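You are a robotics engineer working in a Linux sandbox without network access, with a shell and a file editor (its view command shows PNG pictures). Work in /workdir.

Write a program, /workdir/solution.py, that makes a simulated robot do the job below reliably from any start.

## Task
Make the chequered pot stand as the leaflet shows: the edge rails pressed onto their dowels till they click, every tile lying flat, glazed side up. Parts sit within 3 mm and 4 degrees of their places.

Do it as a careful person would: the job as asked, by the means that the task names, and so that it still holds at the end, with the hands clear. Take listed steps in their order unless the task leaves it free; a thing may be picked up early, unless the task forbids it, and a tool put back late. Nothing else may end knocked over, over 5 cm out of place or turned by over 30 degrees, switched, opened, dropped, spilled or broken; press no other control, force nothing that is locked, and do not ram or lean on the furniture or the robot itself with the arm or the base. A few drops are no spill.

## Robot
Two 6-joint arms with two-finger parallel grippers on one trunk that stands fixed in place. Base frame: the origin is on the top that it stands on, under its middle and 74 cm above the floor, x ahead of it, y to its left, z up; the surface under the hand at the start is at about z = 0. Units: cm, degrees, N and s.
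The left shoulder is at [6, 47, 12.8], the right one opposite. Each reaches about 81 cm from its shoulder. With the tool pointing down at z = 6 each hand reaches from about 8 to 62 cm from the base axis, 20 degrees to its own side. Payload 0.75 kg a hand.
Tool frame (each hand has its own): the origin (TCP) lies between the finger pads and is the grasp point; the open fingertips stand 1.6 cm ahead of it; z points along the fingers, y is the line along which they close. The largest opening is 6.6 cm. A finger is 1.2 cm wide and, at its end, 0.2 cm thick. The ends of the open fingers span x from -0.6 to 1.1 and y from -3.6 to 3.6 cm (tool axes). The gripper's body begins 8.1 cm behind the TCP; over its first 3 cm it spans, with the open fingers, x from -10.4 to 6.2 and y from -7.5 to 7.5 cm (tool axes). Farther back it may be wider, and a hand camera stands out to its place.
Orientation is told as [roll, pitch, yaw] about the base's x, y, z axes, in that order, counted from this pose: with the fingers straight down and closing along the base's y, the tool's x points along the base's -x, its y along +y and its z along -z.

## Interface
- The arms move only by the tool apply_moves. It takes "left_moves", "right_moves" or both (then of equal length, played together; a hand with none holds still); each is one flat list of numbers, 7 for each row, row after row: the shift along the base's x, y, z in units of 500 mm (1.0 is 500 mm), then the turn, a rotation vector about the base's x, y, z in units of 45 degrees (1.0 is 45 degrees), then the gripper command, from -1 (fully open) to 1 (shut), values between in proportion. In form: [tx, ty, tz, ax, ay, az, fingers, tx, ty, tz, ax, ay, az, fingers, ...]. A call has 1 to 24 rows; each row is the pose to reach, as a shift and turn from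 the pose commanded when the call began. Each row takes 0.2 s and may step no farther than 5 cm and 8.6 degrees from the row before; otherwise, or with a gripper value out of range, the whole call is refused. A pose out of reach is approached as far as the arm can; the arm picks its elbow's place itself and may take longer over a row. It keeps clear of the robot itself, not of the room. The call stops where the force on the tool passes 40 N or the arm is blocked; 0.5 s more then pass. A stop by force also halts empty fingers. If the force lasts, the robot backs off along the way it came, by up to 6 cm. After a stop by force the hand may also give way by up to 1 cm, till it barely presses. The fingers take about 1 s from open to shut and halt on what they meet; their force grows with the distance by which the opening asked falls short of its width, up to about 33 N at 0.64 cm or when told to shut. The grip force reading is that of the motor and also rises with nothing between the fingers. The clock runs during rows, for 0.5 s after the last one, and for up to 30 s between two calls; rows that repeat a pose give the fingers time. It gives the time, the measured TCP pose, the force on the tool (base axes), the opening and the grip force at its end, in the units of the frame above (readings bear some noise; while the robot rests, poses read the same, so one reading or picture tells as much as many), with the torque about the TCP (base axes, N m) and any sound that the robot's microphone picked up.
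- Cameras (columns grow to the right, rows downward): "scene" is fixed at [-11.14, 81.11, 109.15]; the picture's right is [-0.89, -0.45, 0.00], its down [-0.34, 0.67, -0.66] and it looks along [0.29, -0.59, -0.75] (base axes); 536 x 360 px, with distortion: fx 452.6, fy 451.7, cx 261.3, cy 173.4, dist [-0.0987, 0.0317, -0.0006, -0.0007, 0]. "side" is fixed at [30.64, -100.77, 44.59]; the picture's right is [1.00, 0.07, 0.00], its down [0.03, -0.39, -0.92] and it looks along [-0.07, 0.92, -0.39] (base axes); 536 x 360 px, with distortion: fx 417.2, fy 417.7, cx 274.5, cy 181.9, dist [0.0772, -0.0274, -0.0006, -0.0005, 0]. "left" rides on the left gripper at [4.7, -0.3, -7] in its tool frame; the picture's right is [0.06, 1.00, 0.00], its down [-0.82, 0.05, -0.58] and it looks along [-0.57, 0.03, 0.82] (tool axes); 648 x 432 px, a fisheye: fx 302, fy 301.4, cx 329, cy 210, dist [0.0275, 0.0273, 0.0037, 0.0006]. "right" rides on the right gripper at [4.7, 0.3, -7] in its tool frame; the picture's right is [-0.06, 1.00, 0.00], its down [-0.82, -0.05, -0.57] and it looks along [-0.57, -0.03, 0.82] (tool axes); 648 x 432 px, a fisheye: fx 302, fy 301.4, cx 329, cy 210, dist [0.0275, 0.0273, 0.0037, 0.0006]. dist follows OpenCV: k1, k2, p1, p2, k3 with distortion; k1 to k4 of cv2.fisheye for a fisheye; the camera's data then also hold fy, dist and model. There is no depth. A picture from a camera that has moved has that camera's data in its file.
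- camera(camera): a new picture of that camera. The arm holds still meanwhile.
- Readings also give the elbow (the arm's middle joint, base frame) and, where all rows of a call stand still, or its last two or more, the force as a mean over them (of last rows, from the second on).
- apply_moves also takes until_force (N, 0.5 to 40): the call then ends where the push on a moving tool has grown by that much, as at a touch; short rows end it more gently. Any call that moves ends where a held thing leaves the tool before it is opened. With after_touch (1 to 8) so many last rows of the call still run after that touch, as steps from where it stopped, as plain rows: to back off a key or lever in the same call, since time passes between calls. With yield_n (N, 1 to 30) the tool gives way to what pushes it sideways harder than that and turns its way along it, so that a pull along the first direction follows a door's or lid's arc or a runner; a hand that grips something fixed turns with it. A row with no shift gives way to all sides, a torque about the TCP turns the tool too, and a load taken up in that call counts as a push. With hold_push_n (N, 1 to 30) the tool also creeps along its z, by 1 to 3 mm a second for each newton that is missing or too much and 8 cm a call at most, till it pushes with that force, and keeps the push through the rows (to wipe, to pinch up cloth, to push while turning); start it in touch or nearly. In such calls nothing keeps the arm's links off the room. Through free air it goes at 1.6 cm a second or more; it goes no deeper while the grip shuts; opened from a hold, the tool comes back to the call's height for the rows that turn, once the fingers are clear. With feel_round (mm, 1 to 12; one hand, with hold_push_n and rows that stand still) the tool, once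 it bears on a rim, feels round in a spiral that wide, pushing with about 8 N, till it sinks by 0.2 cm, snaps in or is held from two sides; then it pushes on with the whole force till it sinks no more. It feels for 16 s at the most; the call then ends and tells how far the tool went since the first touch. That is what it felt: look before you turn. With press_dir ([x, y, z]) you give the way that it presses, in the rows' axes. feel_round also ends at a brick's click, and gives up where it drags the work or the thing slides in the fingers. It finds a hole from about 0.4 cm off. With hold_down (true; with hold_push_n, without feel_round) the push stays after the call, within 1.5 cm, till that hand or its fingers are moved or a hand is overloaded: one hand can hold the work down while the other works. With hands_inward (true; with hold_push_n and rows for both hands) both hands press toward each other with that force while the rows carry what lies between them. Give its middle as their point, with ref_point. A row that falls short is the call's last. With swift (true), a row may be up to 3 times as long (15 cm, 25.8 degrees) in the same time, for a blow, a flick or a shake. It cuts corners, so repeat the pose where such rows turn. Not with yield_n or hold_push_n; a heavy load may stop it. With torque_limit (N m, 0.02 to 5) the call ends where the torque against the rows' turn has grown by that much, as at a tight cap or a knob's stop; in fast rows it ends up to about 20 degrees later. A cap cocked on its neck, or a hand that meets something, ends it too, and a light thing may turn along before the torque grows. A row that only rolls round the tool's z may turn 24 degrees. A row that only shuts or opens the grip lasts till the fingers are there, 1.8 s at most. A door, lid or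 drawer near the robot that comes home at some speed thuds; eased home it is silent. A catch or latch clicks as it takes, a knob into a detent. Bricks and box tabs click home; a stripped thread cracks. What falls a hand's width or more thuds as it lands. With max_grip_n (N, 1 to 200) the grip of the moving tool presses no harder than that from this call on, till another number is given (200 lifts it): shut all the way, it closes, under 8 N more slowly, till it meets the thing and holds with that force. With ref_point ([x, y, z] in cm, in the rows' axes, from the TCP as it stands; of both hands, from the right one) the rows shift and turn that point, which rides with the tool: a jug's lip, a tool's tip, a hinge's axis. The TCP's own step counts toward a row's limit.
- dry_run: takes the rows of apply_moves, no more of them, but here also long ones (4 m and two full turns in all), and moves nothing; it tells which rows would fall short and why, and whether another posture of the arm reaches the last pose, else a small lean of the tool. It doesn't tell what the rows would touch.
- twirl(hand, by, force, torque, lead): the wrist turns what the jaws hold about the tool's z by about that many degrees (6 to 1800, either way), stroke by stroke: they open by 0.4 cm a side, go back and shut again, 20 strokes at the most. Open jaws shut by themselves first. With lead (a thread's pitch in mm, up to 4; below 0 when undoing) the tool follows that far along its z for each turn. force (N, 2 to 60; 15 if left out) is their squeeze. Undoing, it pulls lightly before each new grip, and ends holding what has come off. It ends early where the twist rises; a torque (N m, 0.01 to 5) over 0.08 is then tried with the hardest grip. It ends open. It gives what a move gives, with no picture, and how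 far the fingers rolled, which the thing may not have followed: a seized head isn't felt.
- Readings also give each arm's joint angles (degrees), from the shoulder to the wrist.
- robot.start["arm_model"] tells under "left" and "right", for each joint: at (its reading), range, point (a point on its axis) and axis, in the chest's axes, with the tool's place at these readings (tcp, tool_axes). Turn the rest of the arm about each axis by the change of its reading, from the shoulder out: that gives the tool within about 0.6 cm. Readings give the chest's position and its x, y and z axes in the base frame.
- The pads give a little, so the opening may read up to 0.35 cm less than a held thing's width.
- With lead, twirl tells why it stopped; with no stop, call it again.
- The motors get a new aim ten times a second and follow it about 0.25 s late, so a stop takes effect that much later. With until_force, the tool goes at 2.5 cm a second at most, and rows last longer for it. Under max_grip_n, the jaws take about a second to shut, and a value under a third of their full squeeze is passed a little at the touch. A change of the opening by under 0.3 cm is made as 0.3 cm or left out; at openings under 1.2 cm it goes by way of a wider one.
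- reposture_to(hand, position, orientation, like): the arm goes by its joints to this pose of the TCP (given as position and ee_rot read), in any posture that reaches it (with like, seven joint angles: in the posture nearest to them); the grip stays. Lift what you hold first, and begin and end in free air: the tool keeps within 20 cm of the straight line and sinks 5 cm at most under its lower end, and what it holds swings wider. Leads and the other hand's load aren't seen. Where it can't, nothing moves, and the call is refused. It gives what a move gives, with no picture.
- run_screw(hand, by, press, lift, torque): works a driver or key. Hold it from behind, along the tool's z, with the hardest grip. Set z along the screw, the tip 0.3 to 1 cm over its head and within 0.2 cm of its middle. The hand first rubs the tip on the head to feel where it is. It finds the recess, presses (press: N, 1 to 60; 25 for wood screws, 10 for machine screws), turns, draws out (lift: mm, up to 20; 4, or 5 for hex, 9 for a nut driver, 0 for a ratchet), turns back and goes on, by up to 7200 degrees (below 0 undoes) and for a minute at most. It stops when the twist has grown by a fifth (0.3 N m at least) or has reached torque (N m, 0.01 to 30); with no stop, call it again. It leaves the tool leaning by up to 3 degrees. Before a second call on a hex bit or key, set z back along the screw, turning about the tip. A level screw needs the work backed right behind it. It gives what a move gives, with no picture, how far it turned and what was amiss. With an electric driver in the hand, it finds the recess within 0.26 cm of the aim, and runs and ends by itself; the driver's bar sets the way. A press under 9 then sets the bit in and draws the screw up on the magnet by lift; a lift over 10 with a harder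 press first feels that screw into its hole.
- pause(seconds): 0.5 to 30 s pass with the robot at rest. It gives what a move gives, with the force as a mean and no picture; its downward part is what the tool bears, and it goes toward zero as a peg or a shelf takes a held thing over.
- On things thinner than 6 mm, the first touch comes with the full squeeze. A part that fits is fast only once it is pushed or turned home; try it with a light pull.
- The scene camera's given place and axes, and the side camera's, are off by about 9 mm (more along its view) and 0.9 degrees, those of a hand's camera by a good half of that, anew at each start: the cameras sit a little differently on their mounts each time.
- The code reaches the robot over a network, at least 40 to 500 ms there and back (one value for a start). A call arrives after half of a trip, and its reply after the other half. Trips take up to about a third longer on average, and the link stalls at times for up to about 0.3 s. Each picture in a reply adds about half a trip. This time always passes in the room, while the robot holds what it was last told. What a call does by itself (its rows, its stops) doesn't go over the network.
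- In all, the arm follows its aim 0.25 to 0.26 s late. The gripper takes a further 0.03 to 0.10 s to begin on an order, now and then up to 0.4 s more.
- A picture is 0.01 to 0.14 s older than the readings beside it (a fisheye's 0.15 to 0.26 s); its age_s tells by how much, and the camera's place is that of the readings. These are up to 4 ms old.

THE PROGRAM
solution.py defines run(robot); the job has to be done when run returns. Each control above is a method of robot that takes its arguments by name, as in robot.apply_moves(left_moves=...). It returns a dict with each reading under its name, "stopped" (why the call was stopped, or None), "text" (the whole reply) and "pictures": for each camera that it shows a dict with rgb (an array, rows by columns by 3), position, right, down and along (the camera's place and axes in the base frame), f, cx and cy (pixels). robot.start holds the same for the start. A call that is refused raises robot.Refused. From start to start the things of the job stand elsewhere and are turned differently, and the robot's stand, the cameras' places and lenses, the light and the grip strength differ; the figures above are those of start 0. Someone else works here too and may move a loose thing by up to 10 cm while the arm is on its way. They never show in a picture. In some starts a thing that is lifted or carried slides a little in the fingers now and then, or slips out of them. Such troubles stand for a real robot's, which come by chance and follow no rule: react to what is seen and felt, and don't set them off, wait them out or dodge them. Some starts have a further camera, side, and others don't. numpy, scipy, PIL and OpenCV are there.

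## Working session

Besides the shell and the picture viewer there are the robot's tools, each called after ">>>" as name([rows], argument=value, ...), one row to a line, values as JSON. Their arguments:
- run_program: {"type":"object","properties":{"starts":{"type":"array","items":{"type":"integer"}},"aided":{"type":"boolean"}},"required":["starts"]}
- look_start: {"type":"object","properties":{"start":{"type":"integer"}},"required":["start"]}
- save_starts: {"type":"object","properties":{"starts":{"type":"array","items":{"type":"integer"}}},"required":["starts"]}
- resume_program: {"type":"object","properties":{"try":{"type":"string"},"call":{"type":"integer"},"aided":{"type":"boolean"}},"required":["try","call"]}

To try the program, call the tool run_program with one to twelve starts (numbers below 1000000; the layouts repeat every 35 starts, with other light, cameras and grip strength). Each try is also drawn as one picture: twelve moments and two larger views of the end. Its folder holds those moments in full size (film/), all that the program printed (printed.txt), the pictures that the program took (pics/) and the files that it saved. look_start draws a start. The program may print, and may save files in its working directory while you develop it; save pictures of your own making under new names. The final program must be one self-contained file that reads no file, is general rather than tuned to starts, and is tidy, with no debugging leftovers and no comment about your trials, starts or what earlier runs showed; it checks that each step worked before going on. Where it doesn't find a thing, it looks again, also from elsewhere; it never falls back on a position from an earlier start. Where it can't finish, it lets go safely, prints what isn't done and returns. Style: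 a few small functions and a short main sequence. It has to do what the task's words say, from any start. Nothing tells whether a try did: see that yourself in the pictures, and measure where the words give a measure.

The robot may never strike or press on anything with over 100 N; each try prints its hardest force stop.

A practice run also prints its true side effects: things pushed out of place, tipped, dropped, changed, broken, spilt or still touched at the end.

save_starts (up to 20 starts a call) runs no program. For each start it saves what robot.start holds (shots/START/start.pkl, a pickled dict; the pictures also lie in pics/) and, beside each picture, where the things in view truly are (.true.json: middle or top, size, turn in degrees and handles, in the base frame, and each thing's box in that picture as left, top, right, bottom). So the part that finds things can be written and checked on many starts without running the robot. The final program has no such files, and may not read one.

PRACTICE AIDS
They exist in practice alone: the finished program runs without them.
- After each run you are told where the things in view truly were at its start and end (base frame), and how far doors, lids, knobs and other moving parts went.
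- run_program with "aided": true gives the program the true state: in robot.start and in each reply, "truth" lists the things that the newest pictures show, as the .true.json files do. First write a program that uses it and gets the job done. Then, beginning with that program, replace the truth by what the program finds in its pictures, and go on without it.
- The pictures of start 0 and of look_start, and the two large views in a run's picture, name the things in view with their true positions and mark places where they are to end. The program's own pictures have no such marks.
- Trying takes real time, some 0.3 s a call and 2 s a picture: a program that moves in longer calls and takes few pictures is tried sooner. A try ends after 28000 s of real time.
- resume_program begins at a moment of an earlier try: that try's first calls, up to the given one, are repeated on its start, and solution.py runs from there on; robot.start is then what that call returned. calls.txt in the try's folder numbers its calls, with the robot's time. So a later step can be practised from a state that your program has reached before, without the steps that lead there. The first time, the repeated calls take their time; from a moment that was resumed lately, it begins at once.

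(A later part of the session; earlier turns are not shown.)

```bash
cd /workdir; cat src/a_geometry.py src/b_vision.py
```

```text
import cv2
import numpy as np
from scipy.optimize import least_squares, linear_sum_assignment
from scipy.spatial.transform import Rotation

# ---------------------------------------------------------------- poses (4 x 4, cm)


def pose(position=(0, 0, 0), rotation=np.eye(3)):
    T = np.eye(4)
    T[:3, :3], T[:3, 3] = rotation, position
    return T


def shift(x=0.0, y=0.0, z=0.0):
    return pose((x, y, z))


def turn(axis, degrees):
    c, s = np.cos(np.radians(degrees)), np.sin(np.radians(degrees))
    i, j = {"x": (1, 2), "y": (2, 0), "z": (0, 1)}[axis]
    T = np.eye(4)
    T[i, i], T[i, j], T[j, i], T[j, j] = c, -s, s, c
    return T


def inv(T):
    return pose(-T[:3, :3].T @ T[:3, 3], T[:3, :3].T)


def apply(T, points):
    return np.asarray(points) @ T[:3, :3].T + T[:3, 3]


def from_vector(x):
    """Pose from a shift (cm) and a rotation vector (degrees)."""
    return pose(x[:3], Rotation.from_rotvec(x[3:], degrees=True).as_matrix())


def to_vector(T):
    return np.r_[T[:3, 3], Rotation.from_matrix(T[:3, :3]).as_rotvec(degrees=True)]


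def difference(A, B):
    """Shift and turn from B to A, in the base's axes."""
    return to_vector(pose(A[:3, 3] - B[:3, 3], A[:3, :3] @ B[:3, :3].T))


def heading(T):
    return np.degrees(np.arctan2(T[1, 0], T[0, 0]))


def tilt(T):
    return np.degrees(np.arccos(np.clip(T[2, 2], -1, 1)))


def level(x, y, z, yaw=0.0):
    return shift(x, y, z) @ turn("z", yaw)


def corners(size, centre=(0, 0, 0)):
    signs = [(x, y, z) for x in (-.5, .5) for y in (-.5, .5) for z in (-.5, .5)]
    return np.array(signs) * size + centre


# ---------------------------------------------------------------- arm kinematics

DOWN = turn("y", 180)
SHOULDER = np.array([6, 47, 12.8])
ELBOW_OFFSET, LINK, HAND = 6.0, 30.0, 20.0
JOINT_RANGE = np.array([(-175, 175), (-104, 70), (2, 178), (-175, 175), (-105, 126), (-175, 175)])


def forward(side, q):
    """Tool pose for six joint angles; side is 1 for the left arm and -1 for the right."""
    return (pose(SHOULDER * (1, side, 1)) @ turn("z", -side * q[0]) @ turn("y", q[1])
            @ shift(ELBOW_OFFSET, 0, LINK) @ turn("y", q[2]) @ shift(z=LINK)
            @ turn("z", -side * q[3]) @ turn("y", q[4]) @ turn("z", -side * q[5]) @ shift(z=HAND))


def joints(side, T):
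    """Joint angles, elbow up, for a tool pose; the arm is straight if that is out of reach."""
    wrist = T[:3, 3] - HAND * T[:3, 2] - SHOULDER * (1, side, 1)
    upper, kink = np.hypot(ELBOW_OFFSET, LINK), np.arctan2(ELBOW_OFFSET, LINK)
    bend = np.arccos(np.clip((wrist @ wrist - upper**2 - LINK**2) / (2 * upper * LINK), -1, 1))
    slope = np.arctan2(np.hypot(*wrist[:2]), wrist[2])
    slope -= np.arctan2(LINK * np.sin(bend), upper + LINK * np.cos(bend))
    waist, shoulder, elbow = np.degrees([np.arctan2(wrist[1], wrist[0]), slope - kink, bend + kink])
    M = (turn("z", waist) @ turn("y", shoulder + elbow)).T @ T
    roll, pitch, spin = np.degrees([np.arctan2(M[1, 2], M[0, 2]), np.arccos(np.clip(M[2, 2], -1, 1)),
                                    np.arctan2(M[2, 1], -M[2, 0])])
    return np.array([-side * waist, shoulder, elbow, -side * roll, pitch, -side * spin])


# ---------------------------------------------------------------- the kit (cm, each part about its middle)

SIZE = {"blue": (4.8, 4.8, 1.2), "green": (4.8, 4.8, 1.2), "long": (24.8, 1.8, 1.1), "short": (15.9, 1.8, 1.1)}
HOLE = {"long": 9.05, "short": 5.55}        # from a rail's middle to its holes
BOARD = (19.6, 24.8, 1.6)                   # its frame lies on its top, the handle towards -y
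PITCH, RIB = 5.2, ((-.14, 0), (.14, 0), (-.14, .39), (.14, .39), (0, .5))
MAT = 1.2


def is_tile(kind):
    return kind in ("blue", "green")


class Part:
    def __init__(self, kind, place):
        self.kind, self.pose, self.size = kind, place, np.array(SIZE[kind])


def leaflet_places():
    """Where each part belongs on the board, in the leaflet's order."""
    places = [Part("long", level(x, 0, .55, 90)) for x in (8.9, -8.9)]
    places += [Part("short", level(0, y, .55)) for y in (11.5, -11.5)]
    for kind, parity in (("blue", 1), ("green", 0)):
        places += [Part(kind, level((i - 1) * PITCH, (j - 1.5) * PITCH, .6))
                   for i in range(3) for j in range(4) if (i + j) % 2 == parity]
    return places


# ---------------------------------------------------------------- edges that a camera should see

TINTS = {"wood": (1, 0, -1), "rib": (-1, 0, 1), "blue": (-.25, -.75, 1), "green": (-.75, 1, -.25),
         "brass": (0, 1, -1)}


def tint(rgb, name):
    """A number that is greater on the named material than round it."""
    total = rgb.sum(-1) + 30
    return -.25 * np.log(total) if name == "dark" else rgb @ np.float32(TINTS[name]) / total


class Edges:
    """Points on edges, with the edges' directions and the tint on their inner side."""

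    def __init__(self, points=np.zeros((0, 3)), ways=np.zeros((0, 3)), names=()):
        self.points, self.ways = points, ways
        self.names = np.broadcast_to(np.array(names, "U5"), len(points))

    def __len__(self):
        return len(self.points)

    def __getitem__(self, keep):
        return Edges(self.points[keep], self.ways[keep], self.names[keep])

    def __add__(self, other):
        return Edges(np.vstack([self.points, other.points]), np.vstack([self.ways, other.ways]),
                     np.r_[self.names, other.names])

    def moved(self, T):
        return Edges(apply(T, self.points), self.ways @ T[:3, :3].T, self.names)


def line(a, b, step, name, margin=.2):
    length = np.linalg.norm(b - a)
    count = max(int((length - 2 * margin) / step + .5), 0)
    t = margin + (np.arange(count) + .5) * (length - 2 * margin) / max(count, 1)
    return Edges(a + np.outer(t, b - a) / length, np.tile((b - a) / length, (count, 1)), name)


def circle(centre, radius, count, name):
    a = np.arange(count) * 2 * np.pi / count
    return Edges(centre + radius * np.c_[np.cos(a), np.sin(a), 0 * a], np.c_[-np.sin(a), np.cos(a), 0 * a], name)


def outline(vertices, eye, step, name, shortest=1.5):
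    """The long edges in the silhouette of a convex solid that is seen from above."""
    flat = (vertices[:, :2] - eye[:2]) / np.maximum(eye[2] - vertices[:, 2:], .1)
    hull = vertices[cv2.convexHull(flat.astype(np.float32), returnPoints=False)[:, 0]]
    return sum((line(a, b, step, name) for a, b in zip(hull, np.roll(hull, -1, 0))
                if np.linalg.norm(b - a) > shortest), Edges())


def part_edges(kind, eye, step=.3):
    if is_tile(kind):
        return outline(corners((4.8, 4.8, .77), (0, 0, .135)), eye, step, kind)
    edges = outline(corners(SIZE[kind]), eye, step, "dark")
    for x in (-HOLE[kind], HOLE[kind]):
        edges += circle((x, 0, .55), .65, 12, "brass") + circle((x, 0, .55), .31, 6, "dark")
    return edges


def board_edges(fitted, eye):
    """Ribs and outline of the board, and the outlines of the parts that are fitted on it."""
    ribs = Edges()
    for x in (np.arange(4) - 1.5) * PITCH:
        ribs += outline(np.array([(x + a, y, z) for y in (-10.4, 10.4) for a, z in RIB]), eye, .6, "rib")
    for y in (np.arange(5) - 2) * PITCH:
        ribs += outline(np.array([(x, y + a, z) for x in (-7.8, 7.8) for a, z in RIB]), eye, .6, "rib")
    sight = eye - ribs.points
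    slant = abs(np.cross(sight, ribs.ways)[:, 2]) / sight[:, 2]
    rim = outline(corners(BOARD, (0, 0, -BOARD[2] / 2)), eye, .6, "wood")
    x, y, z = rim.points.T
    edges = ribs[(slant < .1) | ((slant < 1.6) & (ribs.points[:, 2] > .1))]
    edges += rim[(z > -.1) & ((abs(x) > 3.5) | (y > 0))]
    for part in fitted:
        own = part_edges(part.kind, apply(inv(part.pose), eye), .6)
        edges += own[own.points[:, 2] > .3].moved(part.pose)
    return edges


def behind(points, eye, parts):
    """Which points the parts hide from the eye."""
    hidden = np.zeros(len(points), bool)
    for part in parts:
        start, end = apply(inv(part.pose), eye), apply(inv(part.pose), points)
        span = np.where(abs(end - start) < 1e-9, 1e-9, end - start)
        half = part.size / 2 + (.08, .08, -.02)
        a, b = (-half - start) / span, (half - start) / span
        near, far = np.minimum(a, b).max(1), np.maximum(a, b).min(1)
        own = (abs(end) < part.size / 2 + .01).all(1) & (end[:, 2] > .3)
        hidden |= (near < far) & (near < 1) & (far > 0) & ~own
    return hidden


# ---------------------------------------------------------------- pictures of the hand cameras

GAMMA = 1.6
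FINGER = np.array([(1.735, 2.175, -3), (.83, .176, 1.55), (.83, -.012, 1.533), (-.133, -.019, 1.531),
                   (-1.953, .491, -3.4), (-2.7, .7, -5.4), (-3, .7, -7.5), (0, 9, -7.5), (2.9, 9, -3.8),
                   (2.6, .7, -3.9)])       # one finger's contour as the camera sees it, in the tool's frame


def finger(side, gap):
    return FINGER * (1, side, 1) + (0, side * gap / 2, 0)


def sample(image, pixels):
    flat = np.float32(pixels).reshape(len(pixels), -1, 2)
    values = cv2.remap(image, flat[..., 0], flat[..., 1], cv2.INTER_LINEAR, borderMode=cv2.BORDER_REPLICATE)
    return values.reshape(pixels.shape[:-1] + image.shape[2:])


class View:
    """A fisheye picture. Its pose is the one given with it until the arm corrects that."""

    def __init__(self, picture):
        self.image = np.float32(picture["rgb"])
        self.light = self.image**GAMMA
        u, _, v = np.linalg.svd(np.array([picture["right"], picture["down"], picture["along"]]).T)
        self.pose = pose(picture["position"], u @ v)
        self.focal = np.array([picture["f"], picture["fy"]])
        self.centre = np.array([picture["cx"], picture["cy"]])
        self.lens = np.r_[np.array(picture["dist"])[::-1], 1]
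        height, width = self.image.shape[:2]
        self.clear = np.zeros((height, width), np.uint8)
        cv2.circle(self.clear, (int(picture["cx"]), int(picture["cy"])), int(1.14 * picture["f"]), 1, -1)
        cv2.rectangle(self.clear, (0, 0), (width - 1, height - 1), 0, 9)

    def project(self, T, points):
        """Pixels of points that are given in the frame T."""
        p = apply(inv(self.pose) @ T, points)
        radius = np.hypot(p[..., 0], p[..., 1]) + 1e-9
        angle = np.arctan2(radius, p[..., 2])
        return p[..., :2] * (angle * np.polyval(self.lens, angle**2) / radius)[..., None] * self.focal + self.centre

    def mask_fingers(self, tool, gap):
        mask = np.zeros_like(self.clear)
        for side in (1, -1):
            contour = finger(side, gap)
            pixels = np.int32(self.project(tool, np.vstack(np.linspace(contour, np.roll(contour, -1, 0), 8, axis=1))))
            for piece in (pixels, pixels[:64], pixels[56:]):
                cv2.fillPoly(mask, [piece], 1)
        self.clear[cv2.dilate(mask, np.ones((9, 9))) > 0] = 0

    def shows(self, T, points):
        pixels = np.clip(self.project(T, points), 0, np.array(self.clear.shape[::-1]) - 1).astype(int)
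        return self.clear[pixels[..., 1], pixels[..., 0]] > 0

    def normals(self, T, edges):
        pixels = self.project(T, edges.points)
        along = self.project(T, edges.points + .02 * edges.ways) - pixels
        along /= np.linalg.norm(along, axis=1, keepdims=True) + 1e-12
        return pixels, along, np.c_[-along[:, 1], along[:, 0]]

    def find_edges(self, T, edges, reach):
        """For each edge point the likeliest edge in the picture within reach, and how sure that is."""
        pixels, along, out = self.normals(T, edges)
        steps = np.arange(-reach - 4, reach + 4.1, .5)
        grid = (pixels[:, None, None] + steps[:, None, None] * out[:, None, None]
                + np.arange(-3, 4, 1.5)[:, None] * along[:, None, None])
        light = cv2.GaussianBlur(sample(self.light, grid).mean(2), (5, 1), 1.2)
        slope, steps = np.linalg.norm(light[:, 10:-6] - light[:, 6:-10], axis=2), steps[8:-8]
        colour = np.zeros(light.shape[:2], np.float32)
        for name in set(edges.names):
            colour[edges.names == name] = tint(light[edges.names == name]**(1 / GAMMA), name)
        drop = colour[:, 3:-13] - colour[:, 13:-3]
        peak = np.zeros_like(slope, bool)
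        peak[:, 1:-1] = (slope[:, 1:-1] >= slope[:, :-2]) & (slope[:, 1:-1] > slope[:, 2:])
        score = peak * np.clip(drop, 0, .25) * np.sqrt(slope) * (1 - .5 * (steps / reach)**2)
        rows, best = np.arange(len(edges)), np.clip(score.argmax(1), 1, len(steps) - 2)
        a, b, c = (slope[rows, best + k] for k in (-1, 0, 1))
        offset = steps[best] + .25 * np.clip((a - c) / np.minimum(a - 2 * b + c, -1e-6), -1, 1)
        sure = np.clip((drop[rows, best] - .02) / .06, 0, 1) * peak[rows, best]
        return pixels + offset[:, None] * out, out, sure

    def fit(self, model, start, spread, reaches=(12, 7, 4, 3), expected=None):
        """Move a model from start onto its edges in the picture, within a spread (cm, degrees) of the
        expected pose. model(T) gives the edges in sight. Returns the pose and the share of edges found."""
        T, expected = start, start if expected is None else expected
        stiffness = 1 / np.array(spread, float)**2
        for reach in reaches:
            edges = model(T)
            if len(edges) < 10:
                return start, 0.0
            found, out, sure = self.find_edges(T, edges, reach)
            scale = max(.7, (reach - 1.5) / 2.2)

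            def misfit(T):
                return ((self.project(T, edges.points) - found) * out).sum(1)

            for _ in range(4):
                r = misfit(T)
                J = np.stack([(misfit(T @ from_vector(e * 1e-3)) - r) * 1e3 for e in np.eye(6)], 1)
                w = sure / (1 + (r / scale)**2)**2 / (2 * scale)**2
                pull = J.T @ (w * r) + stiffness * to_vector(inv(expected) @ T)
                T = T @ from_vector(-np.linalg.solve(J.T @ (J * w[:, None]) + np.diag(stiffness), pull))
        return T, self.share(T, edges)

    def share(self, T, edges):
        """The share of these edges that the picture shows where they should be."""
        if len(edges) < 3:
            return 0.0
        found, _, sure = self.find_edges(T, edges, 3)
        return float(np.mean(np.minimum(2 * sure, 1) * (np.linalg.norm(found - self.project(T, edges.points), axis=1) < 1.4)))

    def in_sight(self, edges_from, others=()):
        """A model for fit: edges_from(eye) without what the fingers or other parts hide."""
        def model(T):
            eye = self.pose[:3, 3]
            edges = edges_from(apply(inv(T), eye))
            return edges[self.shows(T, edges.points) & ~behind(apply(T, edges.points), eye, others)]
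        return model

    def plan_view(self, middle, half, z, cell=.2):
        """The picture laid on a level square; also which cells it shows, and their places."""
        steps = np.arange(-half, half, cell)
        grid = np.stack(np.broadcast_arrays(middle[0] + steps[:, None], middle[1] + steps, z), -1)
        seen = self.shows(np.eye(4), grid) & (np.linalg.norm(grid - self.pose[:3, 3], axis=2) < 2.4 * (self.pose[2, 3] - z))
        return sample(cv2.GaussianBlur(self.image, (0, 0), .8), self.project(np.eye(4), grid)), seen, grid


def camera_mount(view, tool, gap):
    """The camera's true place on the gripper, from where it sees the fingers."""
    edges = Edges()
    for side in (1, -1):
        F = finger(side, gap)
        for a, b, step in ((0, 1, .28), (2, 3, .1), (3, 4, .3)):
            edges += line(*F[[a, b][::side]], step, "dark", .25)
    out = view.normals(tool, edges)[2][::2]
    dark = np.clip(tint(cv2.GaussianBlur(view.image, (0, 0), 2), "dark"), -1.5, -1.3)
    steps = np.arange(-1.54, 1.55, .14)
    shifts = np.stack(np.meshgrid(steps, steps, steps), -1).reshape(-1, 1, 3)
    pixels = view.project(tool, edges.points[::2] + shifts)
    best = shifts[(sample(dark, pixels - 4 * out) - sample(dark, pixels + 4 * out)).mean(1).argmax(), 0]
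    seen, share = view.fit(lambda T: edges, tool @ pose(best), (.5, .5, .5, .35, .35, .35), (8, 4, 3), tool)
    return inv(seen) @ view.pose, share
```

```bash
cd /workdir; cat src/b2_find.py src/c_arm.py
```

```text
# ---------------------------------------------------------------- finding things anywhere in a picture

TABLE = ((-4, 60), (-62, 62))       # the part of the top that the arms can work on


def on_table(points):
    (x0, x1), (y0, y1) = TABLE
    return (points[..., 0] > x0) & (points[..., 0] < x1) & (points[..., 1] > y0) & (points[..., 1] < y1)


def peaks(score, grid, least, apart, most):
    """Cells with the highest scores, no two of them close together."""
    score = np.where(on_table(grid), score, -np.inf)
    for _ in range(most):
        cell = np.unravel_index(score.argmax(), score.shape)
        if score[cell] < least:
            return
        yield cell
        score[np.linalg.norm(grid[..., :2] - grid[cell][:2], axis=2) < apart] = -np.inf


def slopes(image, seen, name, blur):
    """Which way a tint grows in a plan view, as vectors that are nearly of unit length at an edge."""
    values = cv2.GaussianBlur(tint(image, name), (0, 0), blur)
    slope = np.stack(np.gradient(values), -1) * cv2.erode(np.uint8(seen), np.ones((5, 5)))[..., None]
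    return slope / (np.linalg.norm(slope, axis=2, keepdims=True) + .012 / blur)


def tile_guesses(view, kind, middle, half):
    image, seen, grid = view.plan_view(middle, half, 1.7, .25)
    glazed = np.float32(seen & (tint(image, kind) > (.1 if kind == "blue" else .05)))
    slope = slopes(image, seen, kind, 1.2) @ (1, 1j)
    for cell in peaks(cv2.GaussianBlur(glazed, (0, 0), 5), grid, .6, 4.2, 8):
        near = np.linalg.norm(grid - grid[cell], axis=2) < 3.8
        yield level(*grid[cell], np.degrees(np.angle((slope[near]**4).sum())) / 4)


def outline_guesses(view, edges, z, middle, half, yaws, most, cell=.3):
    """Level poses at which a flat pattern of edges matches the picture best."""
    rim = int(np.linalg.norm(edges.points[:, :2], axis=1).max() / cell) + 2
    image, seen, grid = view.plan_view(middle, half + rim * cell, z, cell)
    slope = {name: np.moveaxis(slopes(image, seen, name, 1.1), 2, 0).copy() for name in set(edges.names)}
    size, scores = len(grid) - 2 * rim, []
    for yaw in yaws:
        turned, score = edges.moved(turn("z", yaw)), np.zeros((size, size), np.float32)
        for (i, j), way, name in zip(np.round(turned.points[:, :2] / cell).astype(int) + rim,
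                                     np.float32(turned.ways), turned.names):
            across, along = slope[name][:, i:i + size, j:j + size]
            score += way[0] * along - way[1] * across
        scores.append(score / len(edges))
    scores, grid = np.array(scores), grid[rim:-rim, rim:-rim]
    return [level(*grid[c], yaws[scores[(slice(None),) + c].argmax()]) for c in peaks(scores.max(0), grid, .25, 2.5, most)]


def rail_guesses(view, kind, middle, half):
    edges = part_edges(kind, np.array([0, 0, 1e3]), .3)
    sides = abs(edges.points[:, 1]) > .85
    pattern = edges[sides][::4] + edges[~sides & (edges.names == "dark") & (abs(edges.points[:, 0]) > HOLE[kind] + 1)]
    return [T @ shift(z=-.25) for T in outline_guesses(view, pattern + edges[edges.names == "brass"][::2],
                                                       MAT + .8, middle, half, np.arange(0, 180, 3), 4)]


def measure(view, part, spread, others=(), reaches=(14, 9, 6, 4, 3)):
    """The part's pose by its edges near where it is thought to be; None if they don't bear that out."""
    model = view.in_sight(lambda eye: part_edges(part.kind, eye), others)
    T, share = view.fit(model, part.pose, spread, reaches)
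    edges = model(T)
    if is_tile(part.kind):
        return T if share > .6 and len(edges) > 36 else None
    rings = edges[edges.points[:, 2] == .55]
    rings = rings[(abs(rings.points[:, 1]) < .8) & (abs(rings.points[:, 0]) < HOLE[part.kind] + 1)]
    ends = edges[abs(edges.points[:, 0]) > part.size[0] / 2 - .01]
    return T if share > .6 and view.share(T, rings) > .4 and (len(ends) < 3 or view.share(T, ends) > .4) else None


def find_parts(view, kind, middle, half):
    guesses = (tile_guesses if is_tile(kind) else rail_guesses)(view, kind, middle, half)
    spread = (2, 2, .8, 10, 10, 20) if is_tile(kind) else (2, 2, .8, 2, 2, 5)
    found = [measure(view, Part(kind, guess), spread) for guess in guesses]
    return [Part(kind, T) for T in found if T is not None and -1.5 < T[2, 3] < 6 and tilt(T) < 45]


def measure_board(view, start, fitted, spread, others=(), reaches=(12, 7, 4, 3)):
    def model(T):
        placed = [Part(part.kind, T @ part.pose) for part in fitted]
        return view.in_sight(lambda eye: board_edges(fitted, eye), placed + list(others))(T)
    T, share = view.fit(model, start, spread, reaches)
    return T, share * min(1, len(model(T)) / 50)


def find_board(view, middle, half, fitted=(), others=(), yaws=np.arange(0, 180, 3)):
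    """The board's pose, up to a half turn, and how well the picture bears it out."""
    rim = outline(corners(BOARD, (0, 0, -BOARD[2] / 2)), np.array([0, 0, 1e3]), 1.5, "wood")
    best = None, 0.0
    for guess in outline_guesses(view, rim, MAT + BOARD[2], middle, half, yaws, 2):
        eye = apply(inv(guess), view.pose[:3, 3])
        away = -.7 * eye[:2] / eye[2]
        for dx, dy in ((0, 0), (1, 1), (1, 0), (0, 1), (-1, -1)):
            start = guess @ shift(*(away * (dx, dy)))
            best = max(best, measure_board(view, start, fitted, (2, 2, 1.5, 4, 4, 4), others, (16, 12, 7, 4, 3)),
                       key=lambda result: result[1])
            if best[1] > .7:
                return best
    return best


# ---------------------------------------------------------------- an arm with its camera

OPEN = 6.6
SHOULDER_LAG = 0.9      # degrees by which friction keeps the shoulder behind its command, at least
ERROR_SPREAD = (1.2, .5, .5, 2.5, 1, 2.5, .6, .6, .6)


class Arm:
    def __init__(self, robot, name):
        self.robot, self.name, self.side = robot, name, 1 if name == "left" else -1
        self.reply = robot.start
        self.aim = self.read()          # the pose last commanded
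        self.bias = np.zeros(6)         # command less reading, for each joint
        self.sinking = 0                # the way in which the shoulder was driven last
        self.error = np.zeros(9)        # true less read: six joint angles and a shift
        self.gap = OPEN                 # the opening last commanded
        self.held = None                # the part in the fingers, in the tool's frame
        view = View(robot.start["pictures"][name])
        self.given_mount = inv(self.aim) @ view.pose
        self.mount, self.mount_share = camera_mount(view, self.aim, self.opening())

    def value(self, key):
        return np.array(self.reply[f"{self.name}_{key}"], float)

    def opening(self):
        return float(self.value("opening"))

    def read(self):
        rotation = Rotation.from_euler("xyz", self.value("ee_rot"), degrees=True).as_matrix()
        return pose(self.value("position"), rotation) @ DOWN

    def correct(self, read, error=None):
        error = self.error if error is None else error
        return pose(error[6:]) @ forward(self.side, joints(self.side, read) + error[:6])

    def tool(self):
        return self.correct(self.read())

    def joints_for(self, tool):
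        return joints(self.side, pose(-self.error[6:]) @ tool) - self.error[:6]

    def look(self):
        view = View(self.robot.camera(camera=self.name)["pictures"][self.name])
        view.read = view.pose @ inv(self.given_mount)
        view.tool = self.correct(view.read)
        view.pose = view.tool @ self.mount
        view.mask_fingers(view.tool, self.opening() + (.1 if self.held else 0))
        return view

    def play(self, poses, **options):
        """Command the poses one after another; tells why the arm stopped, if it did."""
        fingers = 1 - 2 * self.gap / OPEN
        for first in range(0, len(poses), 20):
            chunk = poses[first:first + 20]
            rows = [np.r_[difference(T, self.aim) / (50, 50, 50, 45, 45, 45), fingers] for T in chunk]
            self.reply = self.robot.apply_moves(**{self.name + "_moves": np.ravel(rows).tolist()}, **options)
            self.aim = chunk[-1]
            if self.reply["stopped"]:
                self.aim = self.read()
                return self.reply["stopped"]
        return None

    def path(self, start, end, speed):
        """Poses along a straight line, turning about the vertical the way that the wrist allows."""
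        step = joints(self.side, end) - joints(self.side, start)
        yaw = heading(end @ turn("z", 90)) - heading(start @ turn("z", 90))
        yaw += 360 * round((self.side * (step[5] - step[0]) - yaw) / 360)
        move = difference(end, start)[:3]
        tip = difference(turn("z", -yaw) @ end, start)[3:]

        def at(along, turned):
            rotation = turn("z", turned * yaw) @ from_vector(np.r_[0, 0, 0, turned * tip]) @ start
            return pose(start[:3, 3] + along * move, rotation[:3, :3])

        def least_bend(early):
            return min(joints(self.side, at(t, t + early * t * (1 - t)))[2] for t in (.2, .4, .6, .8))

        early = 0 if least_bend(0) > 40 else max((0, -.9, .9), key=least_bend)
        t = np.linspace(0, 1, 41)
        turned = t + early * t * (1 - t)
        effort = np.maximum(np.linalg.norm(move) / speed / 40, (abs(yaw) + np.linalg.norm(tip)) / 6.5 * np.diff(turned))
        rows = np.r_[0, np.cumsum(effort + 1e-9)]
        marks = np.linspace(0, 1, int(np.ceil(rows[-1])) + 1)[1:] * rows[-1]
        if len(marks) > 3:
            marks = np.r_[marks[0] / 3, marks[:-1], rows[-1] - marks[0] / 3, rows[-1]]
        return [at(a, b) for a, b in zip(np.interp(marks, rows, t), np.interp(marks, rows, turned))]

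    def command_for(self, tool):
        return forward(self.side, self.joints_for(tool) + self.bias + np.eye(6)[1] * SHOULDER_LAG * self.sinking)

    def travel(self, *tools, speed=3.5):
        """Go through these poses, to within a centimetre or two."""
        self.sinking, start, poses = 0, self.aim, []
        for tool in tools:
            end = self.command_for(tool)
            poses, start = poses + self.path(start, end, speed), end
        stopped = self.play(poses + [start])
        miss = self.joints_for(tools[-1]) - joints(self.side, self.read())
        if not stopped and abs(miss).max() < 6:
            self.bias += miss * (.8, 0, .8, .8, .8, .8)
        return stopped

    def move(self, tool, speed=1.5, learn=True):
        """A short, close move. It learns from how far the joints come to rest beside their goal."""
        goal, before = self.joints_for(tool), joints(self.side, self.read())
        if abs(goal[1] - before[1]) > .15:
            self.sinking = np.sign(goal[1] - before[1])
        stopped = self.play(self.path(self.aim, self.command_for(tool), speed))
        miss = goal - joints(self.side, self.read())
        if learn and not stopped:
            self.bias = np.clip(self.bias + miss * np.where(abs(miss) > .5, .9, .6), -6, 6)
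        return difference(tool, self.tool())

    def settle(self, tool, tolerance, tries=5, slack=.2):
        """Move until the tool is that near to its goal sideways, and within slack in height."""
        for _ in range(tries):
            miss = self.move(tool)
            if np.hypot(*miss[:2]) < tolerance and abs(miss[2]) < slack and abs(miss[3:]).max() < 7 * tolerance:
                return True
        return False

    def fingers(self, gap):
        self.gap = gap
        self.play([self.aim])
        return self.opening()

    def calibrate(self, sights, board=None):
        """Fit the errors of the readings to sights of the board: (read pose, board in the tool's frame)."""
        first = self.correct(sights[0][0]) @ sights[0][1]

        def board_at(x):
            return level(x[9], x[10], MAT + BOARD[2], x[11]) if board is None else board

        def misfit(x):
            tools = [self.correct(read, x[:9]) for read, _ in sights]
            seen = [difference(tool @ sight[1], board_at(x)) / np.repeat((.07, .25), 3) for tool, sight in zip(tools, sights)]
            return np.r_[np.ravel(seen), x[:9] / ERROR_SPREAD, (tools[-1] - sights[-1][0])[:3, 3] / .4]

        fit = least_squares(misfit, np.r_[np.zeros(9), first[:2, 3], heading(first)], loss="soft_l1")
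        self.error = fit.x[:9]
        return board_at(fit.x), np.sqrt(np.mean(fit.fun**2))
```

```bash
cd /workdir; cat src/d_scene.py src/e_pick.py exp/dbg.py exp/e5.py
```

```text
# ---------------------------------------------------------------- what is known of the table

class Trouble(Exception):
    """A step didn't work."""


BODY = corners((16.6, 15, 3), (-2.1, 0, -9.6))      # the gripper's body, in the tool's frame
CARRY = 8.5                                         # height of a carried part, or of empty fingertips
DEPTH = .42                                         # how far below a part's top the fingertips hold it


class Scene:
    def __init__(self, robot):
        self.arms = [Arm(robot, "right"), Arm(robot, "left")]
        self.board = None
        self.leaflet = None     # frame at the foot of the leaflet, which leans back behind the board
        self.loose = []         # parts on the table
        self.fitted = []        # parts on the board, in its frame
        self.active = None

    def open_places(self):
        return [place for place in leaflet_places()
                if all(np.linalg.norm((part.pose - place.pose)[:2, 3]) > 2 for part in self.fitted)]

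    def on_board(self):
        return [Part(part.kind, self.board @ part.pose) for part in self.fitted]

    def note(self, part):
        """Enter a part that was seen, unless it is known or is fitted on the board."""
        known = self.loose + self.on_board()
        if all(np.linalg.norm((part.pose - other.pose)[:2, 3]) > 2.6 for other in known):
            self.loose.append(part)


def grip(kind, lean, along=0.0):
    """The tool's pose in the frame of a part that it holds by the top of its sides."""
    return shift(along, 0, SIZE[kind][2] / 2 - DEPTH) @ DOWN @ turn("y", lean) @ shift(-.35, 0, -1.55)


def quarters(kind):
    return [turn("z", angle) for angle in range(0, 360, 90 if is_tile(kind) else 180)]


def strain(scene, arm, tool):
    """How awkward a tool pose is for the arm; infinite if it is out of reach or the gripper would bump."""
    q = arm.joints_for(tool)
    margin = np.minimum(q - JOINT_RANGE[:, 0], JOINT_RANGE[:, 1] - q)
    body = apply(tool, BODY)
    room = body[:, 2].min() - 3.0
    if scene.leaflet is not None:
        x, y, z = apply(inv(scene.leaflet), body).T
        room = min(room, np.maximum(.57 * z - x, abs(y) - 23).min())
    posts = np.array([(0, 0), SHOULDER[:2], SHOULDER[:2] * (1, -1)])
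    room = min(room, (np.linalg.norm(body[:, None, :2] - posts, axis=2) - (4, 5, 5)).min())
    if margin.min() < 6 or q[2] < 30 or q[4] < 20 or room < .5:
        return np.inf
    excess = np.array([(60 - q[2]) / 12, (abs(q[3]) - 20) / 25, (45 - q[4]) / 12, (22 - margin.min()) / 10, 3 - room])
    return float((np.maximum(excess, 0)**2).sum()) + abs(q[5]) / 1000


def easiest(scene, arm, tools):
    tool = min(tools, key=lambda tool: strain(scene, arm, tool))
    return tool if strain(scene, arm, tool) < np.inf else None


def go(scene, arm, tool, speed=3.5):
    """Travel to a tool pose above everything on the table, with the other arm out of the way."""
    if scene.active not in (None, arm):
        park(scene, scene.active)
    scene.active = arm
    here, route = arm.tool(), []
    height = CARRY + 1.5
    if np.linalg.norm(difference(tool, here)[:2]) > 1.5 or np.linalg.norm(difference(tool, here)[3:]) > 12:
        route = [shift(z=height - end[2, 3]) @ end if end[2, 3] < height else end for end in (here, tool)]
        route[1:1] = [shift(x=42 - end[0, 3]) @ end for end in route if end[0, 3] > 48.5]
        route = [stop for stop in route if stop is not here and stop is not tool]
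    if arm.travel(*route, tool, speed=speed):
        raise Trouble(f"the {arm.name} arm was stopped on its way")


def park(scene, arm):
    scene.active = None
    go(scene, arm, shift(27, 42 * arm.side, 22) @ DOWN)
    scene.active = None


def view_from(scene, arm, x, y, height, yaws=(0, 45, 90), lean=15):
    """A picture from above a point, with the hand turned as suits the arm."""
    for back in np.arange(0, 1, .05):
        spot = (1 - back) * np.array([x, y]) + back * np.array([25, 25 * arm.side])
        tool = easiest(scene, arm, [level(*spot, height, yaw * arm.side) @ DOWN @ turn("y", lean) for yaw in yaws])
        if tool is not None and strain(scene, arm, tool) < 4:
            go(scene, arm, tool)
            return arm.look()
    raise Trouble(f"the {arm.name} arm can't look there")


def handle_side(view, board):
    """The board's pose, turned so that its handle lies towards -y; None if the picture leaves that open."""
    handle = np.array([(x, -y, -.4) for x in (-1.3, 1.3) for y in (13.3, 14, 14.7)])
    woods = []
    for T in (board, board @ turn("z", 180)):
        seen = handle[view.shows(T, handle)]
        beside = np.vstack([handle + (4, 0, 0), handle - (4, 0, 0)])
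        beside = beside[view.shows(T, beside)]
        if len(seen) < 3 or len(beside) < 3:
            woods.append(0.0)
        else:
            wood, mat = (np.median(tint(sample(view.image, view.project(T, P)[None]), "wood")) for P in (seen, beside))
            woods.append(wood - mat)
    return (board if woods[0] > woods[1] else board @ turn("z", 180)) if max(woods) > .04 else None


def locate_board(scene, arm):
    """Look for the board from one place after another."""
    near = [] if scene.board is None else [scene.board[:2, 3]]
    for x, y in near + [(36, 0), (36, -12), (36, 12), (26, 0), (36, -24), (36, 24)]:
        view = view_from(scene, arm, x, y, 20, (90,), 20)
        hidden = [Part(arm.held.kind, view.tool @ arm.held.pose)] if arm.held else []
        yaws = np.arange(0, 180, 3) if scene.board is None else heading(scene.board) + np.arange(-60, 61, 3)
        board, share = find_board(view, (x, y), 25, scene.fitted, hidden, yaws)
        if share > .6 and scene.board is None:
            board = handle_side(view, board)
        if share > .6 and board is not None:
            return level(*board[:2, 3], MAT + BOARD[2], heading(board))
    raise Trouble("the board isn't to be seen")


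def calibrate(scene, arm):
    """Learn the arm's errors from views of the board; the first arm also fixes where the board is."""
    for _ in range(3):
        board = locate_board(scene, arm) if scene.board is None else scene.board
        x, y = board[:2, 3]
        sights = []
        for dx, dy, height, yaw, lean in ((0, 5, 18, 90, 20), (-3, 5, 12, 135, 15), (-5, 6, 15, 0, 10), (1, 4, 10, 90, 22)):
            view = view_from(scene, arm, x + dx, y + dy * arm.side, height, (yaw,), lean)
            seen, share = find_board(view, (x, y), 5, yaws=heading(board) + np.arange(-9, 10, 3))
            if share > .7:
                sights.append((view.read, inv(view.tool) @ seen))
                board, misfit = arm.calibrate(sights, scene.board)
        if len(sights) >= 3 and misfit < 1.5:
            scene.board = board
            return
        scene.board, arm.error = None, np.zeros(9)
    raise Trouble(f"the {arm.name} camera's views of the board don't agree")


def look_round(scene, arm, spots):
    """Enter the loose parts that are seen from above these spots, the nearest sightings first."""
    sightings = []
    for x, y in spots:
        view = view_from(scene, arm, x, y, 20)
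        for kind in SIZE:
            for part in find_parts(view, kind, view.pose[:2, 3], 32):
                sightings.append((np.linalg.norm((part.pose - view.pose)[:3, 3]), part))
    for _, part in sorted(sightings, key=lambda sighting: sighting[0]):
        scene.note(part)


def survey(scene):
    for arm in scene.arms:
        park(scene, arm)
    for arm in scene.arms:
        calibrate(scene, arm)
        if scene.leaflet is None:
            scene.leaflet = shift(*scene.board[:2, 3] + (15.2, -2))
        y = scene.board[1, 3]
        look_round(scene, arm, [(40, y + 29 * arm.side), (30, 46 * arm.side), (22, 27 * arm.side), (17, 9 * arm.side)])


# ---------------------------------------------------------------- choosing and taking a part

LEANS = {20: 0, 10: .3, 28: .6, 0: .8}      # leans of the tool (degrees), with how little they are liked


def opening_for(kind):
    return 6.2 if is_tile(kind) else 3.8


def crowded(scene, part, tool):
    """Whether the open fingers would come down on another part."""
    half = opening_for(part.kind) / 2
    tips = np.array([(x, side * (half + y), z) for side in (1, -1) for x in (-.3, .9)
                     for y, z in ((0, 1.6), (.3, 1.6), (.7, .6))])
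    others = [other for other in scene.loose + scene.on_board() if other is not part]
    return any((abs(apply(inv(other.pose) @ tool, tips)) < other.size / 2 + (.25, .25, .05)).all(1).any()
               for other in others)


def best_pick(scene, arm, part, hold):
    """(cost, the part's pose turned as it is to be gripped)"""
    options = [(strain(scene, arm, T @ hold) + strain(scene, arm, shift(z=7) @ T @ hold) / 4
                + 20 * crowded(scene, part, T @ hold), T) for T in (part.pose @ Q for Q in quarters(part.kind))]
    return min(options, key=lambda option: option[0])


def best_drop(scene, arm, kind, goal, hold):
    """(cost, the quarter turn of the goal that suits the arm)"""
    options = [(strain(scene, arm, goal @ Q @ hold) + strain(scene, arm, shift(z=5) @ goal @ Q @ hold) / 4, Q)
               for Q in quarters(kind)]
    return min(options, key=lambda option: option[0])


def holds(kind):
    offsets = {"long": (0, 2.5, 5), "short": (0, 2)}.get(kind, (0,))
    return [(cost + along / 5, grip(kind, lean, along)) for lean, cost in LEANS.items() for along in offsets]


def choose(scene, places):
    """The next job: (arm, part, hold, place). The place is None if the part has to go to the other arm first."""
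    kind = places[0].kind
    parts = [part for part in scene.loose if part.kind == kind]
    ways = [(arm, cost, hold) for arm in scene.arms for cost, hold in holds(kind)]
    pick = np.array([[cost + best_pick(scene, arm, part, hold)[0] for arm, cost, hold in ways] for part in parts])
    drop = np.array([[best_drop(scene, arm, kind, scene.board @ place.pose, hold)[0] for arm, _, hold in ways]
                     for place in places])
    direct = pick[:, None] + drop
    relayed = pick.min(1)[:, None] + drop.min(1) + 6
    cost = np.minimum(np.minimum(direct.min(2), relayed), 1e3)
    pairs = zip(*linear_sum_assignment(cost))
    i, j = min(pairs, key=lambda ij: (cost[ij] >= 1e3, ways[pick[ij[0]].argmin()][0] is not scene.active, cost[ij]))
    if cost[i, j] >= 1e3:
        raise Trouble(f"no arm can bring a {NAMES[kind]} to its place")
    if direct[i, j].min() <= relayed[i, j]:
        arm, _, hold = ways[direct[i, j].argmin()]
        return arm, parts[i], hold, places[j]
    arm, _, hold = ways[pick[i].argmin()]
    return arm, parts[i], hold, None


def see_again(scene, view, part):
    """Bring a loose part's pose up to date; False if it isn't where it was."""
    others = [other for other in scene.loose + scene.on_board() if other is not part]
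    seen = measure(view, part, (1, 1, .5, 6, 6, 8) if is_tile(part.kind) else (1, 1, .4, 1, .5, 3), others)
    if seen is None:
        found = [other.pose for other in find_parts(view, part.kind, part.pose[:2, 3], 4)
                 if np.linalg.norm((other.pose - part.pose)[:2, 3]) < 2.5]
        seen = found[0] if found else None
    if seen is not None:
        part.pose = seen
    return seen is not None


def see_held(scene, arm, view, spread):
    """Bring the held part's pose in the fingers up to date."""
    seen = measure(view, Part(arm.held.kind, view.tool @ arm.held.pose), spread)
    if seen is not None:
        arm.held.pose = inv(view.tool) @ seen
    return seen is not None


def holding(arm):
    return abs(arm.opening() + .1 - arm.held.size[1]) < .35


def pick_up(scene, arm, part, hold):
    arm.gap = opening_for(part.kind)

    def above(height):
        cost, T = best_pick(scene, arm, part, hold)
        if cost == np.inf:
            raise Trouble(f"the {NAMES[part.kind]} lies awkwardly")
        return T @ shift(z=min(height, 1.5)) @ pose(T[2, :3] * max(height - 1.5, 0)) @ hold

    go(scene, arm, above(6))
    if not see_again(scene, arm.look(), part):
        raise Lost(part)
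    if np.linalg.norm(difference(above(6), arm.tool())[3:]) > 12:
        go(scene, arm, above(6))
    arm.move(above(3))
    arm.settle(above(1.3), .2, 3, .3)
    if not see_again(scene, arm.look(), part):
        raise Lost(part)
    if np.linalg.norm(difference(above(1.3), arm.tool())[:3]) > 2.5:
        raise Trouble(f"the {NAMES[part.kind]} has moved")
    arm.settle(above(.8), .12, 3, .25)
    arm.settle(above(.05), .15, 3, .08)
    taken = best_pick(scene, arm, part, hold)[1]
    arm.fingers(0)
    arm.held = Part(part.kind, inv(arm.tool()) @ taken)
    if not holding(arm):
        arm.held = None
        arm.fingers(opening_for(part.kind))
        raise Trouble(f"the fingers missed the {NAMES[part.kind]}")
    scene.loose.remove(part)
    arm.travel(shift(z=4) @ arm.tool(), speed=1.5)
    if not see_held(scene, arm, arm.look(), (.5, .15, .4, 4, 4, 4)):
        raise Trouble("not seen in hand")


import pickle, time, traceback
LOG=[]; OUT=open('out.txt','w'); np.set_printoptions(linewidth=200,suppress=True,precision=2)
def say(*a): print(*a,file=OUT); OUT.flush()
_play=Arm.play; _look=Arm.look
def play(self,poses,**o):
    r=_play(self,poses,**o); R=self.reply
    LOG.append(dict(tag='play',n=self.name,aim=self.aim,read=self.read(),bias=self.bias.copy(),sink=self.sinking,reply={k:v for k,v in R.items() if k not in('truth','pictures')},rows=len(poses),opt=o))
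    extra=[l for l in R['text'].split('\n') if not l.startswith(('time','left','right','chest','truth'))]
    if extra or r: say('   !!',R['time'],r,extra)
    return r
TRUTH=[None]; NP=[0]
def look(self):
    cam=self.robot.camera; box={}
    class Rb:
        def camera(s,**k): box['r']=cam(**k); return box['r']
    rb=self.robot; self.robot=Rb(); v=_look(self); self.robot=rb
    r=box['r']; TRUTH[0]=r.get('truth'); NP[0]+=1
    LOG.append(dict(tag='pic',k=NP[0],n=self.name,pic=r['pictures'][self.name],pose=v.pose,tool=v.tool,read=v.read,gap=self.opening()+(.1 if self.held else 0),truth=TRUTH[0],held=self.held and (self.held.kind,self.held.pose.copy()),where=traceback.extract_stack()[-2].name,time=self.reply['time'],
      scene=SC[0] and dict(board=SC[0].board,loose=[(p.kind,p.pose) for p in SC[0].loose],fitted=[(p.kind,p.pose) for p in SC[0].fitted])))
    return v
Arm.play=play; Arm.look=look; SC=[None]
_init=Scene.__init__
def init(self,robot): _init(self,robot); SC[0]=self
Scene.__init__=init
def dump(): pickle.dump(LOG,open('log.pkl','wb'))
NAMES={k:k for k in SIZE}
class Lost(Trouble): pass
def rel_err(scene,arm,goal):
    view=arm.look(); ok=see_held(scene,arm,view,(.1,.05,.05,.5,.3,.5))
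    B,q=measure_board(view,scene.board,scene.fitted,(1,1,.2,.6,.6,2),[Part(arm.held.kind,view.tool@arm.held.pose)])
    say('  pic',NP[0],ok,'board',difference(B,scene.board),round(q,2),'held',to_vector(HOLD@arm.held.pose),'err',to_vector(inv(B@goal)@view.tool@arm.held.pose))
    if q>.5: scene.board=level(*B[:2,3],2.8,heading(B))
    return B
def state(arm,B,goal): return f"t {arm.reply['time']} rel {to_vector(inv(B@goal)@arm.tool()@arm.held.pose)} F {arm.value('force')} op {arm.opening()}"
def main(robot):
    global HOLD
    scene=Scene(robot); survey(scene)
    say('board',to_vector(scene.board),[a.error for a in scene.arms])
    for p in scene.loose:
        t=min(robot.start['truth'],key=lambda t:np.linalg.norm(p.pose[:3,3]-t['centre'])); say(p.kind,t['name'],t['centre'],p.pose[:3,3]-t['centre'],round(tilt(p.pose)),t['tilt'])
    for k in range(4):
        places=scene.open_places(); places=[p for p in places if p.kind==places[0].kind]
        arm,part,hold,place=choose(scene,places); HOLD=hold
        say('job',arm.name,part.kind,part.pose[:3,3],place and place.pose[:3,3],to_vector(hold@DOWN))
        pick_up(scene,arm,part,hold); say('  held',to_vector(hold@arm.held.pose),arm.opening())
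        goal=place.pose@best_drop(scene,arm,part.kind,scene.board@place.pose,hold)[1]
        at=lambda B,h:B@shift(z=h)@goal@inv(arm.held.pose)
        go(scene,arm,at(scene.board,4),2.5); B=rel_err(scene,arm,goal)
        arm.move(at(B,2.4)); arm.settle(at(B,1.5),.08,4); B=rel_err(scene,arm,goal)
        say('  settled',arm.settle(at(B,1.25),.04,8,.15),state(arm,B,goal))
        for h in (.7,.2,-.5,-1.5,-2.5,-3.5,-4.5,-6,-7.5):
            q=arm.joints_for(at(B,max(h,.2)))+arm.bias; r=np.hypot(*(arm.tool()[:2,3]-SHOULDER[:2]*(1,arm.side)))
            q[1]+=SHOULDER_LAG+np.degrees(max(.2-h,0)/r)
            arm.play(arm.path(arm.aim,forward(arm.side,q),.4)+[forward(arm.side,q)]*2); say('   h',h,state(arm,B,goal))
            if 'click' in arm.reply['text'] or (h<-2 and (inv(B@goal)@arm.tool()@arm.held.pose)[2,3]>.75): break
        rel_err(scene,arm,goal); say('   truth',[(t['centre'],t['yaw'],t['tilt']) for t in TRUTH[0] if part.kind in t['name']])
        arm.sinking=0; arm.play(arm.path(arm.aim,arm.command_for(arm.tool()),1.5)); arm.fingers(3); arm.held=None
        arm.travel(shift(z=6)@arm.tool()); scene.fitted.append(place); v=arm.look()
        B,q=measure_board(v,scene.board,scene.fitted,(1,1,.2,.6,.6,2)); say('  after',difference(B,scene.board),q,[(t['centre'],t['yaw'],t['tilt']) for t in TRUTH[0] if part.kind in t['name']])
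def run(robot):
    try: main(robot)
    finally: dump()
```

```bash
cd /workdir; cat vt.py tools.py; ls runs runs/009_start2; cat runs/009_start2/out.txt; cat shots/2/pics/000_scene.true.json | head -c 2500
```

```text
import pickle,sys
for f in ('a_geometry','b_vision','b2_find','c_arm'): exec(open(f'/workdir/src/{f}.py').read())
from tools import sheet,load,truth
np.set_printoptions(linewidth=200,suppress=True,precision=2)
class Fake:
    def __init__(s,start): s.start=start
def draw(v,T,edges,k=1.0,im=None,col=(255,0,0)):
    if im is None: im=cv2.resize((255*(v.image/255.)**.7).astype(np.uint8),None,fx=k,fy=k,interpolation=cv2.INTER_CUBIC)
    for p in v.project(T,edges.points): cv2.circle(im,tuple(int(a*8) for a in np.clip((p+.5)*k-.5,-1e4,1e4)),8,col,-1,cv2.LINE_AA,3)
    return im
if __name__=='__main__':
    out=[]
    for s in list(range(38)):
        r=load(s)
        for n in ('left','right'):
            a=Arm(Fake(r),n); v=View(r['pictures'][n]); X,sh=camera_mount(v,a.read(),6.59); X0=inv(a.read())@v.pose
            out.append(np.r_[s,sh,difference(X,X0)])
    out=np.array(out); print(out[np.argsort(out[:,1])[:6]]); print(out.mean(0),out.std(0))
import pickle, json, glob, numpy as np, cv2
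from PIL import Image
def load(s): return pickle.load(open(f'/workdir/shots/{s}/start.pkl','rb'))
def truth(s):
    out={}
    for f in glob.glob(f'/workdir/shots/{s}/pics/*.true.json'):
        for t in json.load(open(f))['things']:
            out[(t['name'],tuple(t['centre']))]=t
    return sorted(out.values(),key=lambda t:(t['name'],t['centre']))
def sheet(ims,cols,path,scale=1):
    h=max(i.shape[0] for i in ims); w=max(i.shape[1] for i in ims)
    rows=(len(ims)+cols-1)//cols
    o=np.zeros((rows*h,cols*w,3),np.uint8)
    for k,i in enumerate(ims): o[k//cols*h:k//cols*h+i.shape[0],k%cols*w:k%cols*w+i.shape[1]]=i
    if scale!=1: o=cv2.resize(o,None,fx=scale,fy=scale,interpolation=cv2.INTER_CUBIC if scale>1 else cv2.INTER_AREA)
    Image.fromarray(o).save(path)
def pic(path): return np.array(Image.open(path).convert('RGB'))
def zoom(im,x0,y0,w,h,k): return cv2.resize(np.ascontiguousarray(im[y0:y0+h,x0:x0+w]),None,fx=k,fy=k,interpolation=cv2.INTER_CUBIC)
def gam(im,g=0.6): return (255*(im/255.)**g).astype(np.uint8)
def gridzoom(im,x0,y0,w,h,k,step=20):
    z=zoom(im,x0,y0,w,h,k).copy()
    for x in range((x0//step+1)*step,x0+w,step):
        X=int((x-x0+.5)*k); cv2.line(z,(X,0),(X,8),(255,0,0),1); cv2.putText(z,str(x),(X-10,20),0,0.4,(255,0,0),1)
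        for y in range((y0//step+1)*step,y0+h,step): cv2.circle(z,(X,int((y-y0+.5)*k)),1,(255,0,0),-1)
    for y in range((y0//step+1)*step,y0+h,step): cv2.putText(z,str(y),(0,int((y-y0+.5)*k)+4),0,0.4,(255,0,0),1)
    return z
runs:
003_start3
004_start0
005_start0
005_start1
006_start0
007_start0
008_start0
008_start1
009_start2

runs/009_start2:
calls.txt
film
film.png
log.pkl
out.txt
pics
printed.txt
solution.py
{"time_s": 0.0, "things": [{"name": "blue tile", "centre": [17.7, 12.3, 1.4], "size": [4.8, 4.8, 1.2], "yaw": 106.0, "tilt": 17, "foot_top_z": [0.0, 2.9], "box": [249, 207, 266, 224]}, {"name": "green tile", "centre": [33.2, 41.6, 1.6], "size": [4.8, 4.8, 1.2], "yaw": -91.0, "tilt": 26, "foot_top_z": [0.0, 3.2], "box": [163, 225, 180, 243]}, {"name": "blue tile", "centre": [17.3, -22.4, 1.4], "size": [4.8, 4.8, 1.2], "yaw": 27.0, "tilt": 15, "foot_top_z": [0.0, 2.8], "box": [311, 164, 325, 177]}, {"name": "green tile", "centre": [24.9, -35.2, 1.8], "size": [4.8, 4.8, 1.2], "yaw": 167.0, "tilt": 0, "foot_top_z": [1.2, 2.4], "box": [317, 140, 332, 152]}, {"name": "blue tile", "centre": [33.4, 29.3, 1.8], "size": [4.8, 4.8, 1.2], "yaw": 75.0, "tilt": 0, "foot_top_z": [1.2, 2.4], "box": [188, 209, 205, 223]}, {"name": "green tile", "centre": [33.6, -42.8, 1.8], "size": [4.8, 4.8, 1.2], "yaw": 145.0, "tilt": 0, "foot_top_z": [1.2, 2.4], "box": [314, 124, 327, 134]}, {"name": "blue tile", "centre": [32.5, -32.5, 1.8], "size": [4.8, 4.8, 1.2], "yaw": -87.0, "tilt": 0, "foot_top_z": [1.2, 2.4], "box": [300, 135, 315, 146]}, {"name": "green tile", "centre": [22.3, -13.6, 1.8], "size": [4.8, 4.8, 1.2], "yaw": -140.0, "tilt": 0, "foot_top_z": [1.2, 2.4], "box": [289, 168, 301, 180]}, {"name": "blue tile", "centre": [32.5, 20.5, 1.8], "size": [4.8, 4.8, 1.2], "yaw": -91.0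, "tilt": 0, "foot_top_z": [1.2, 2.4], "box": [208, 200, 214, 209]}, {"name": "green tile", "centre": [32.5, -24.5, 1.8], "size": [4.8, 4.8, 1.2], "yaw": -92.0, "tilt": 0, "foot_top_z": [1.2, 2.4], "box": [288, 143, 303, 155]}, {"name": "blue tile", "centre": [12.0, -34.0, 0.6], "size": [4.8, 4.8, 1.2], "yaw": -3.0, "tilt": 0, "foot_top_z": [0.0, 1.2], "box": [337, 158, 347, 167]}, {"name": "green tile", "centre": [9.4, 23.6, 0.6], "size": [4.8, 4.8, 1.2], "yaw": -1.0, "tilt": 0, "foot_top_z": [0.0, 1.2], "box": [242, 238, 260, 254]}, {"name": "long edge rail", "centre": [41.5, 27.8, 1.8], "size": [24.8, 1.8, 1.1], "yaw": -90.0, "tilt": 0, "foot_top_z": [1.2, 2.3], "box": [159, 184, 213, 221]}, {"name": "long edge rail", "centre": [47.0, 27.8, 1.8], "size": [24.8, 1.8, 1.1], "yaw": -90.0, "tilt": 0, "foot_top_z": [1.2, 2.3], "box": [152, 177, 204, 213]}, {"name": "short edge rail", "centre": [41.5, -32.0, 1.8], "size": [1.8, 15.9, 1.1], "yaw": 0.0, "tilt": 0, "foot_top_z": [1.2, 2.3], "box": [278, 122, 305, 142]}, {"name": "short edge rail", "centre": [47.0, -32.0, 1.8], "size": [1.8, 15.9, 1.1], "yaw
```

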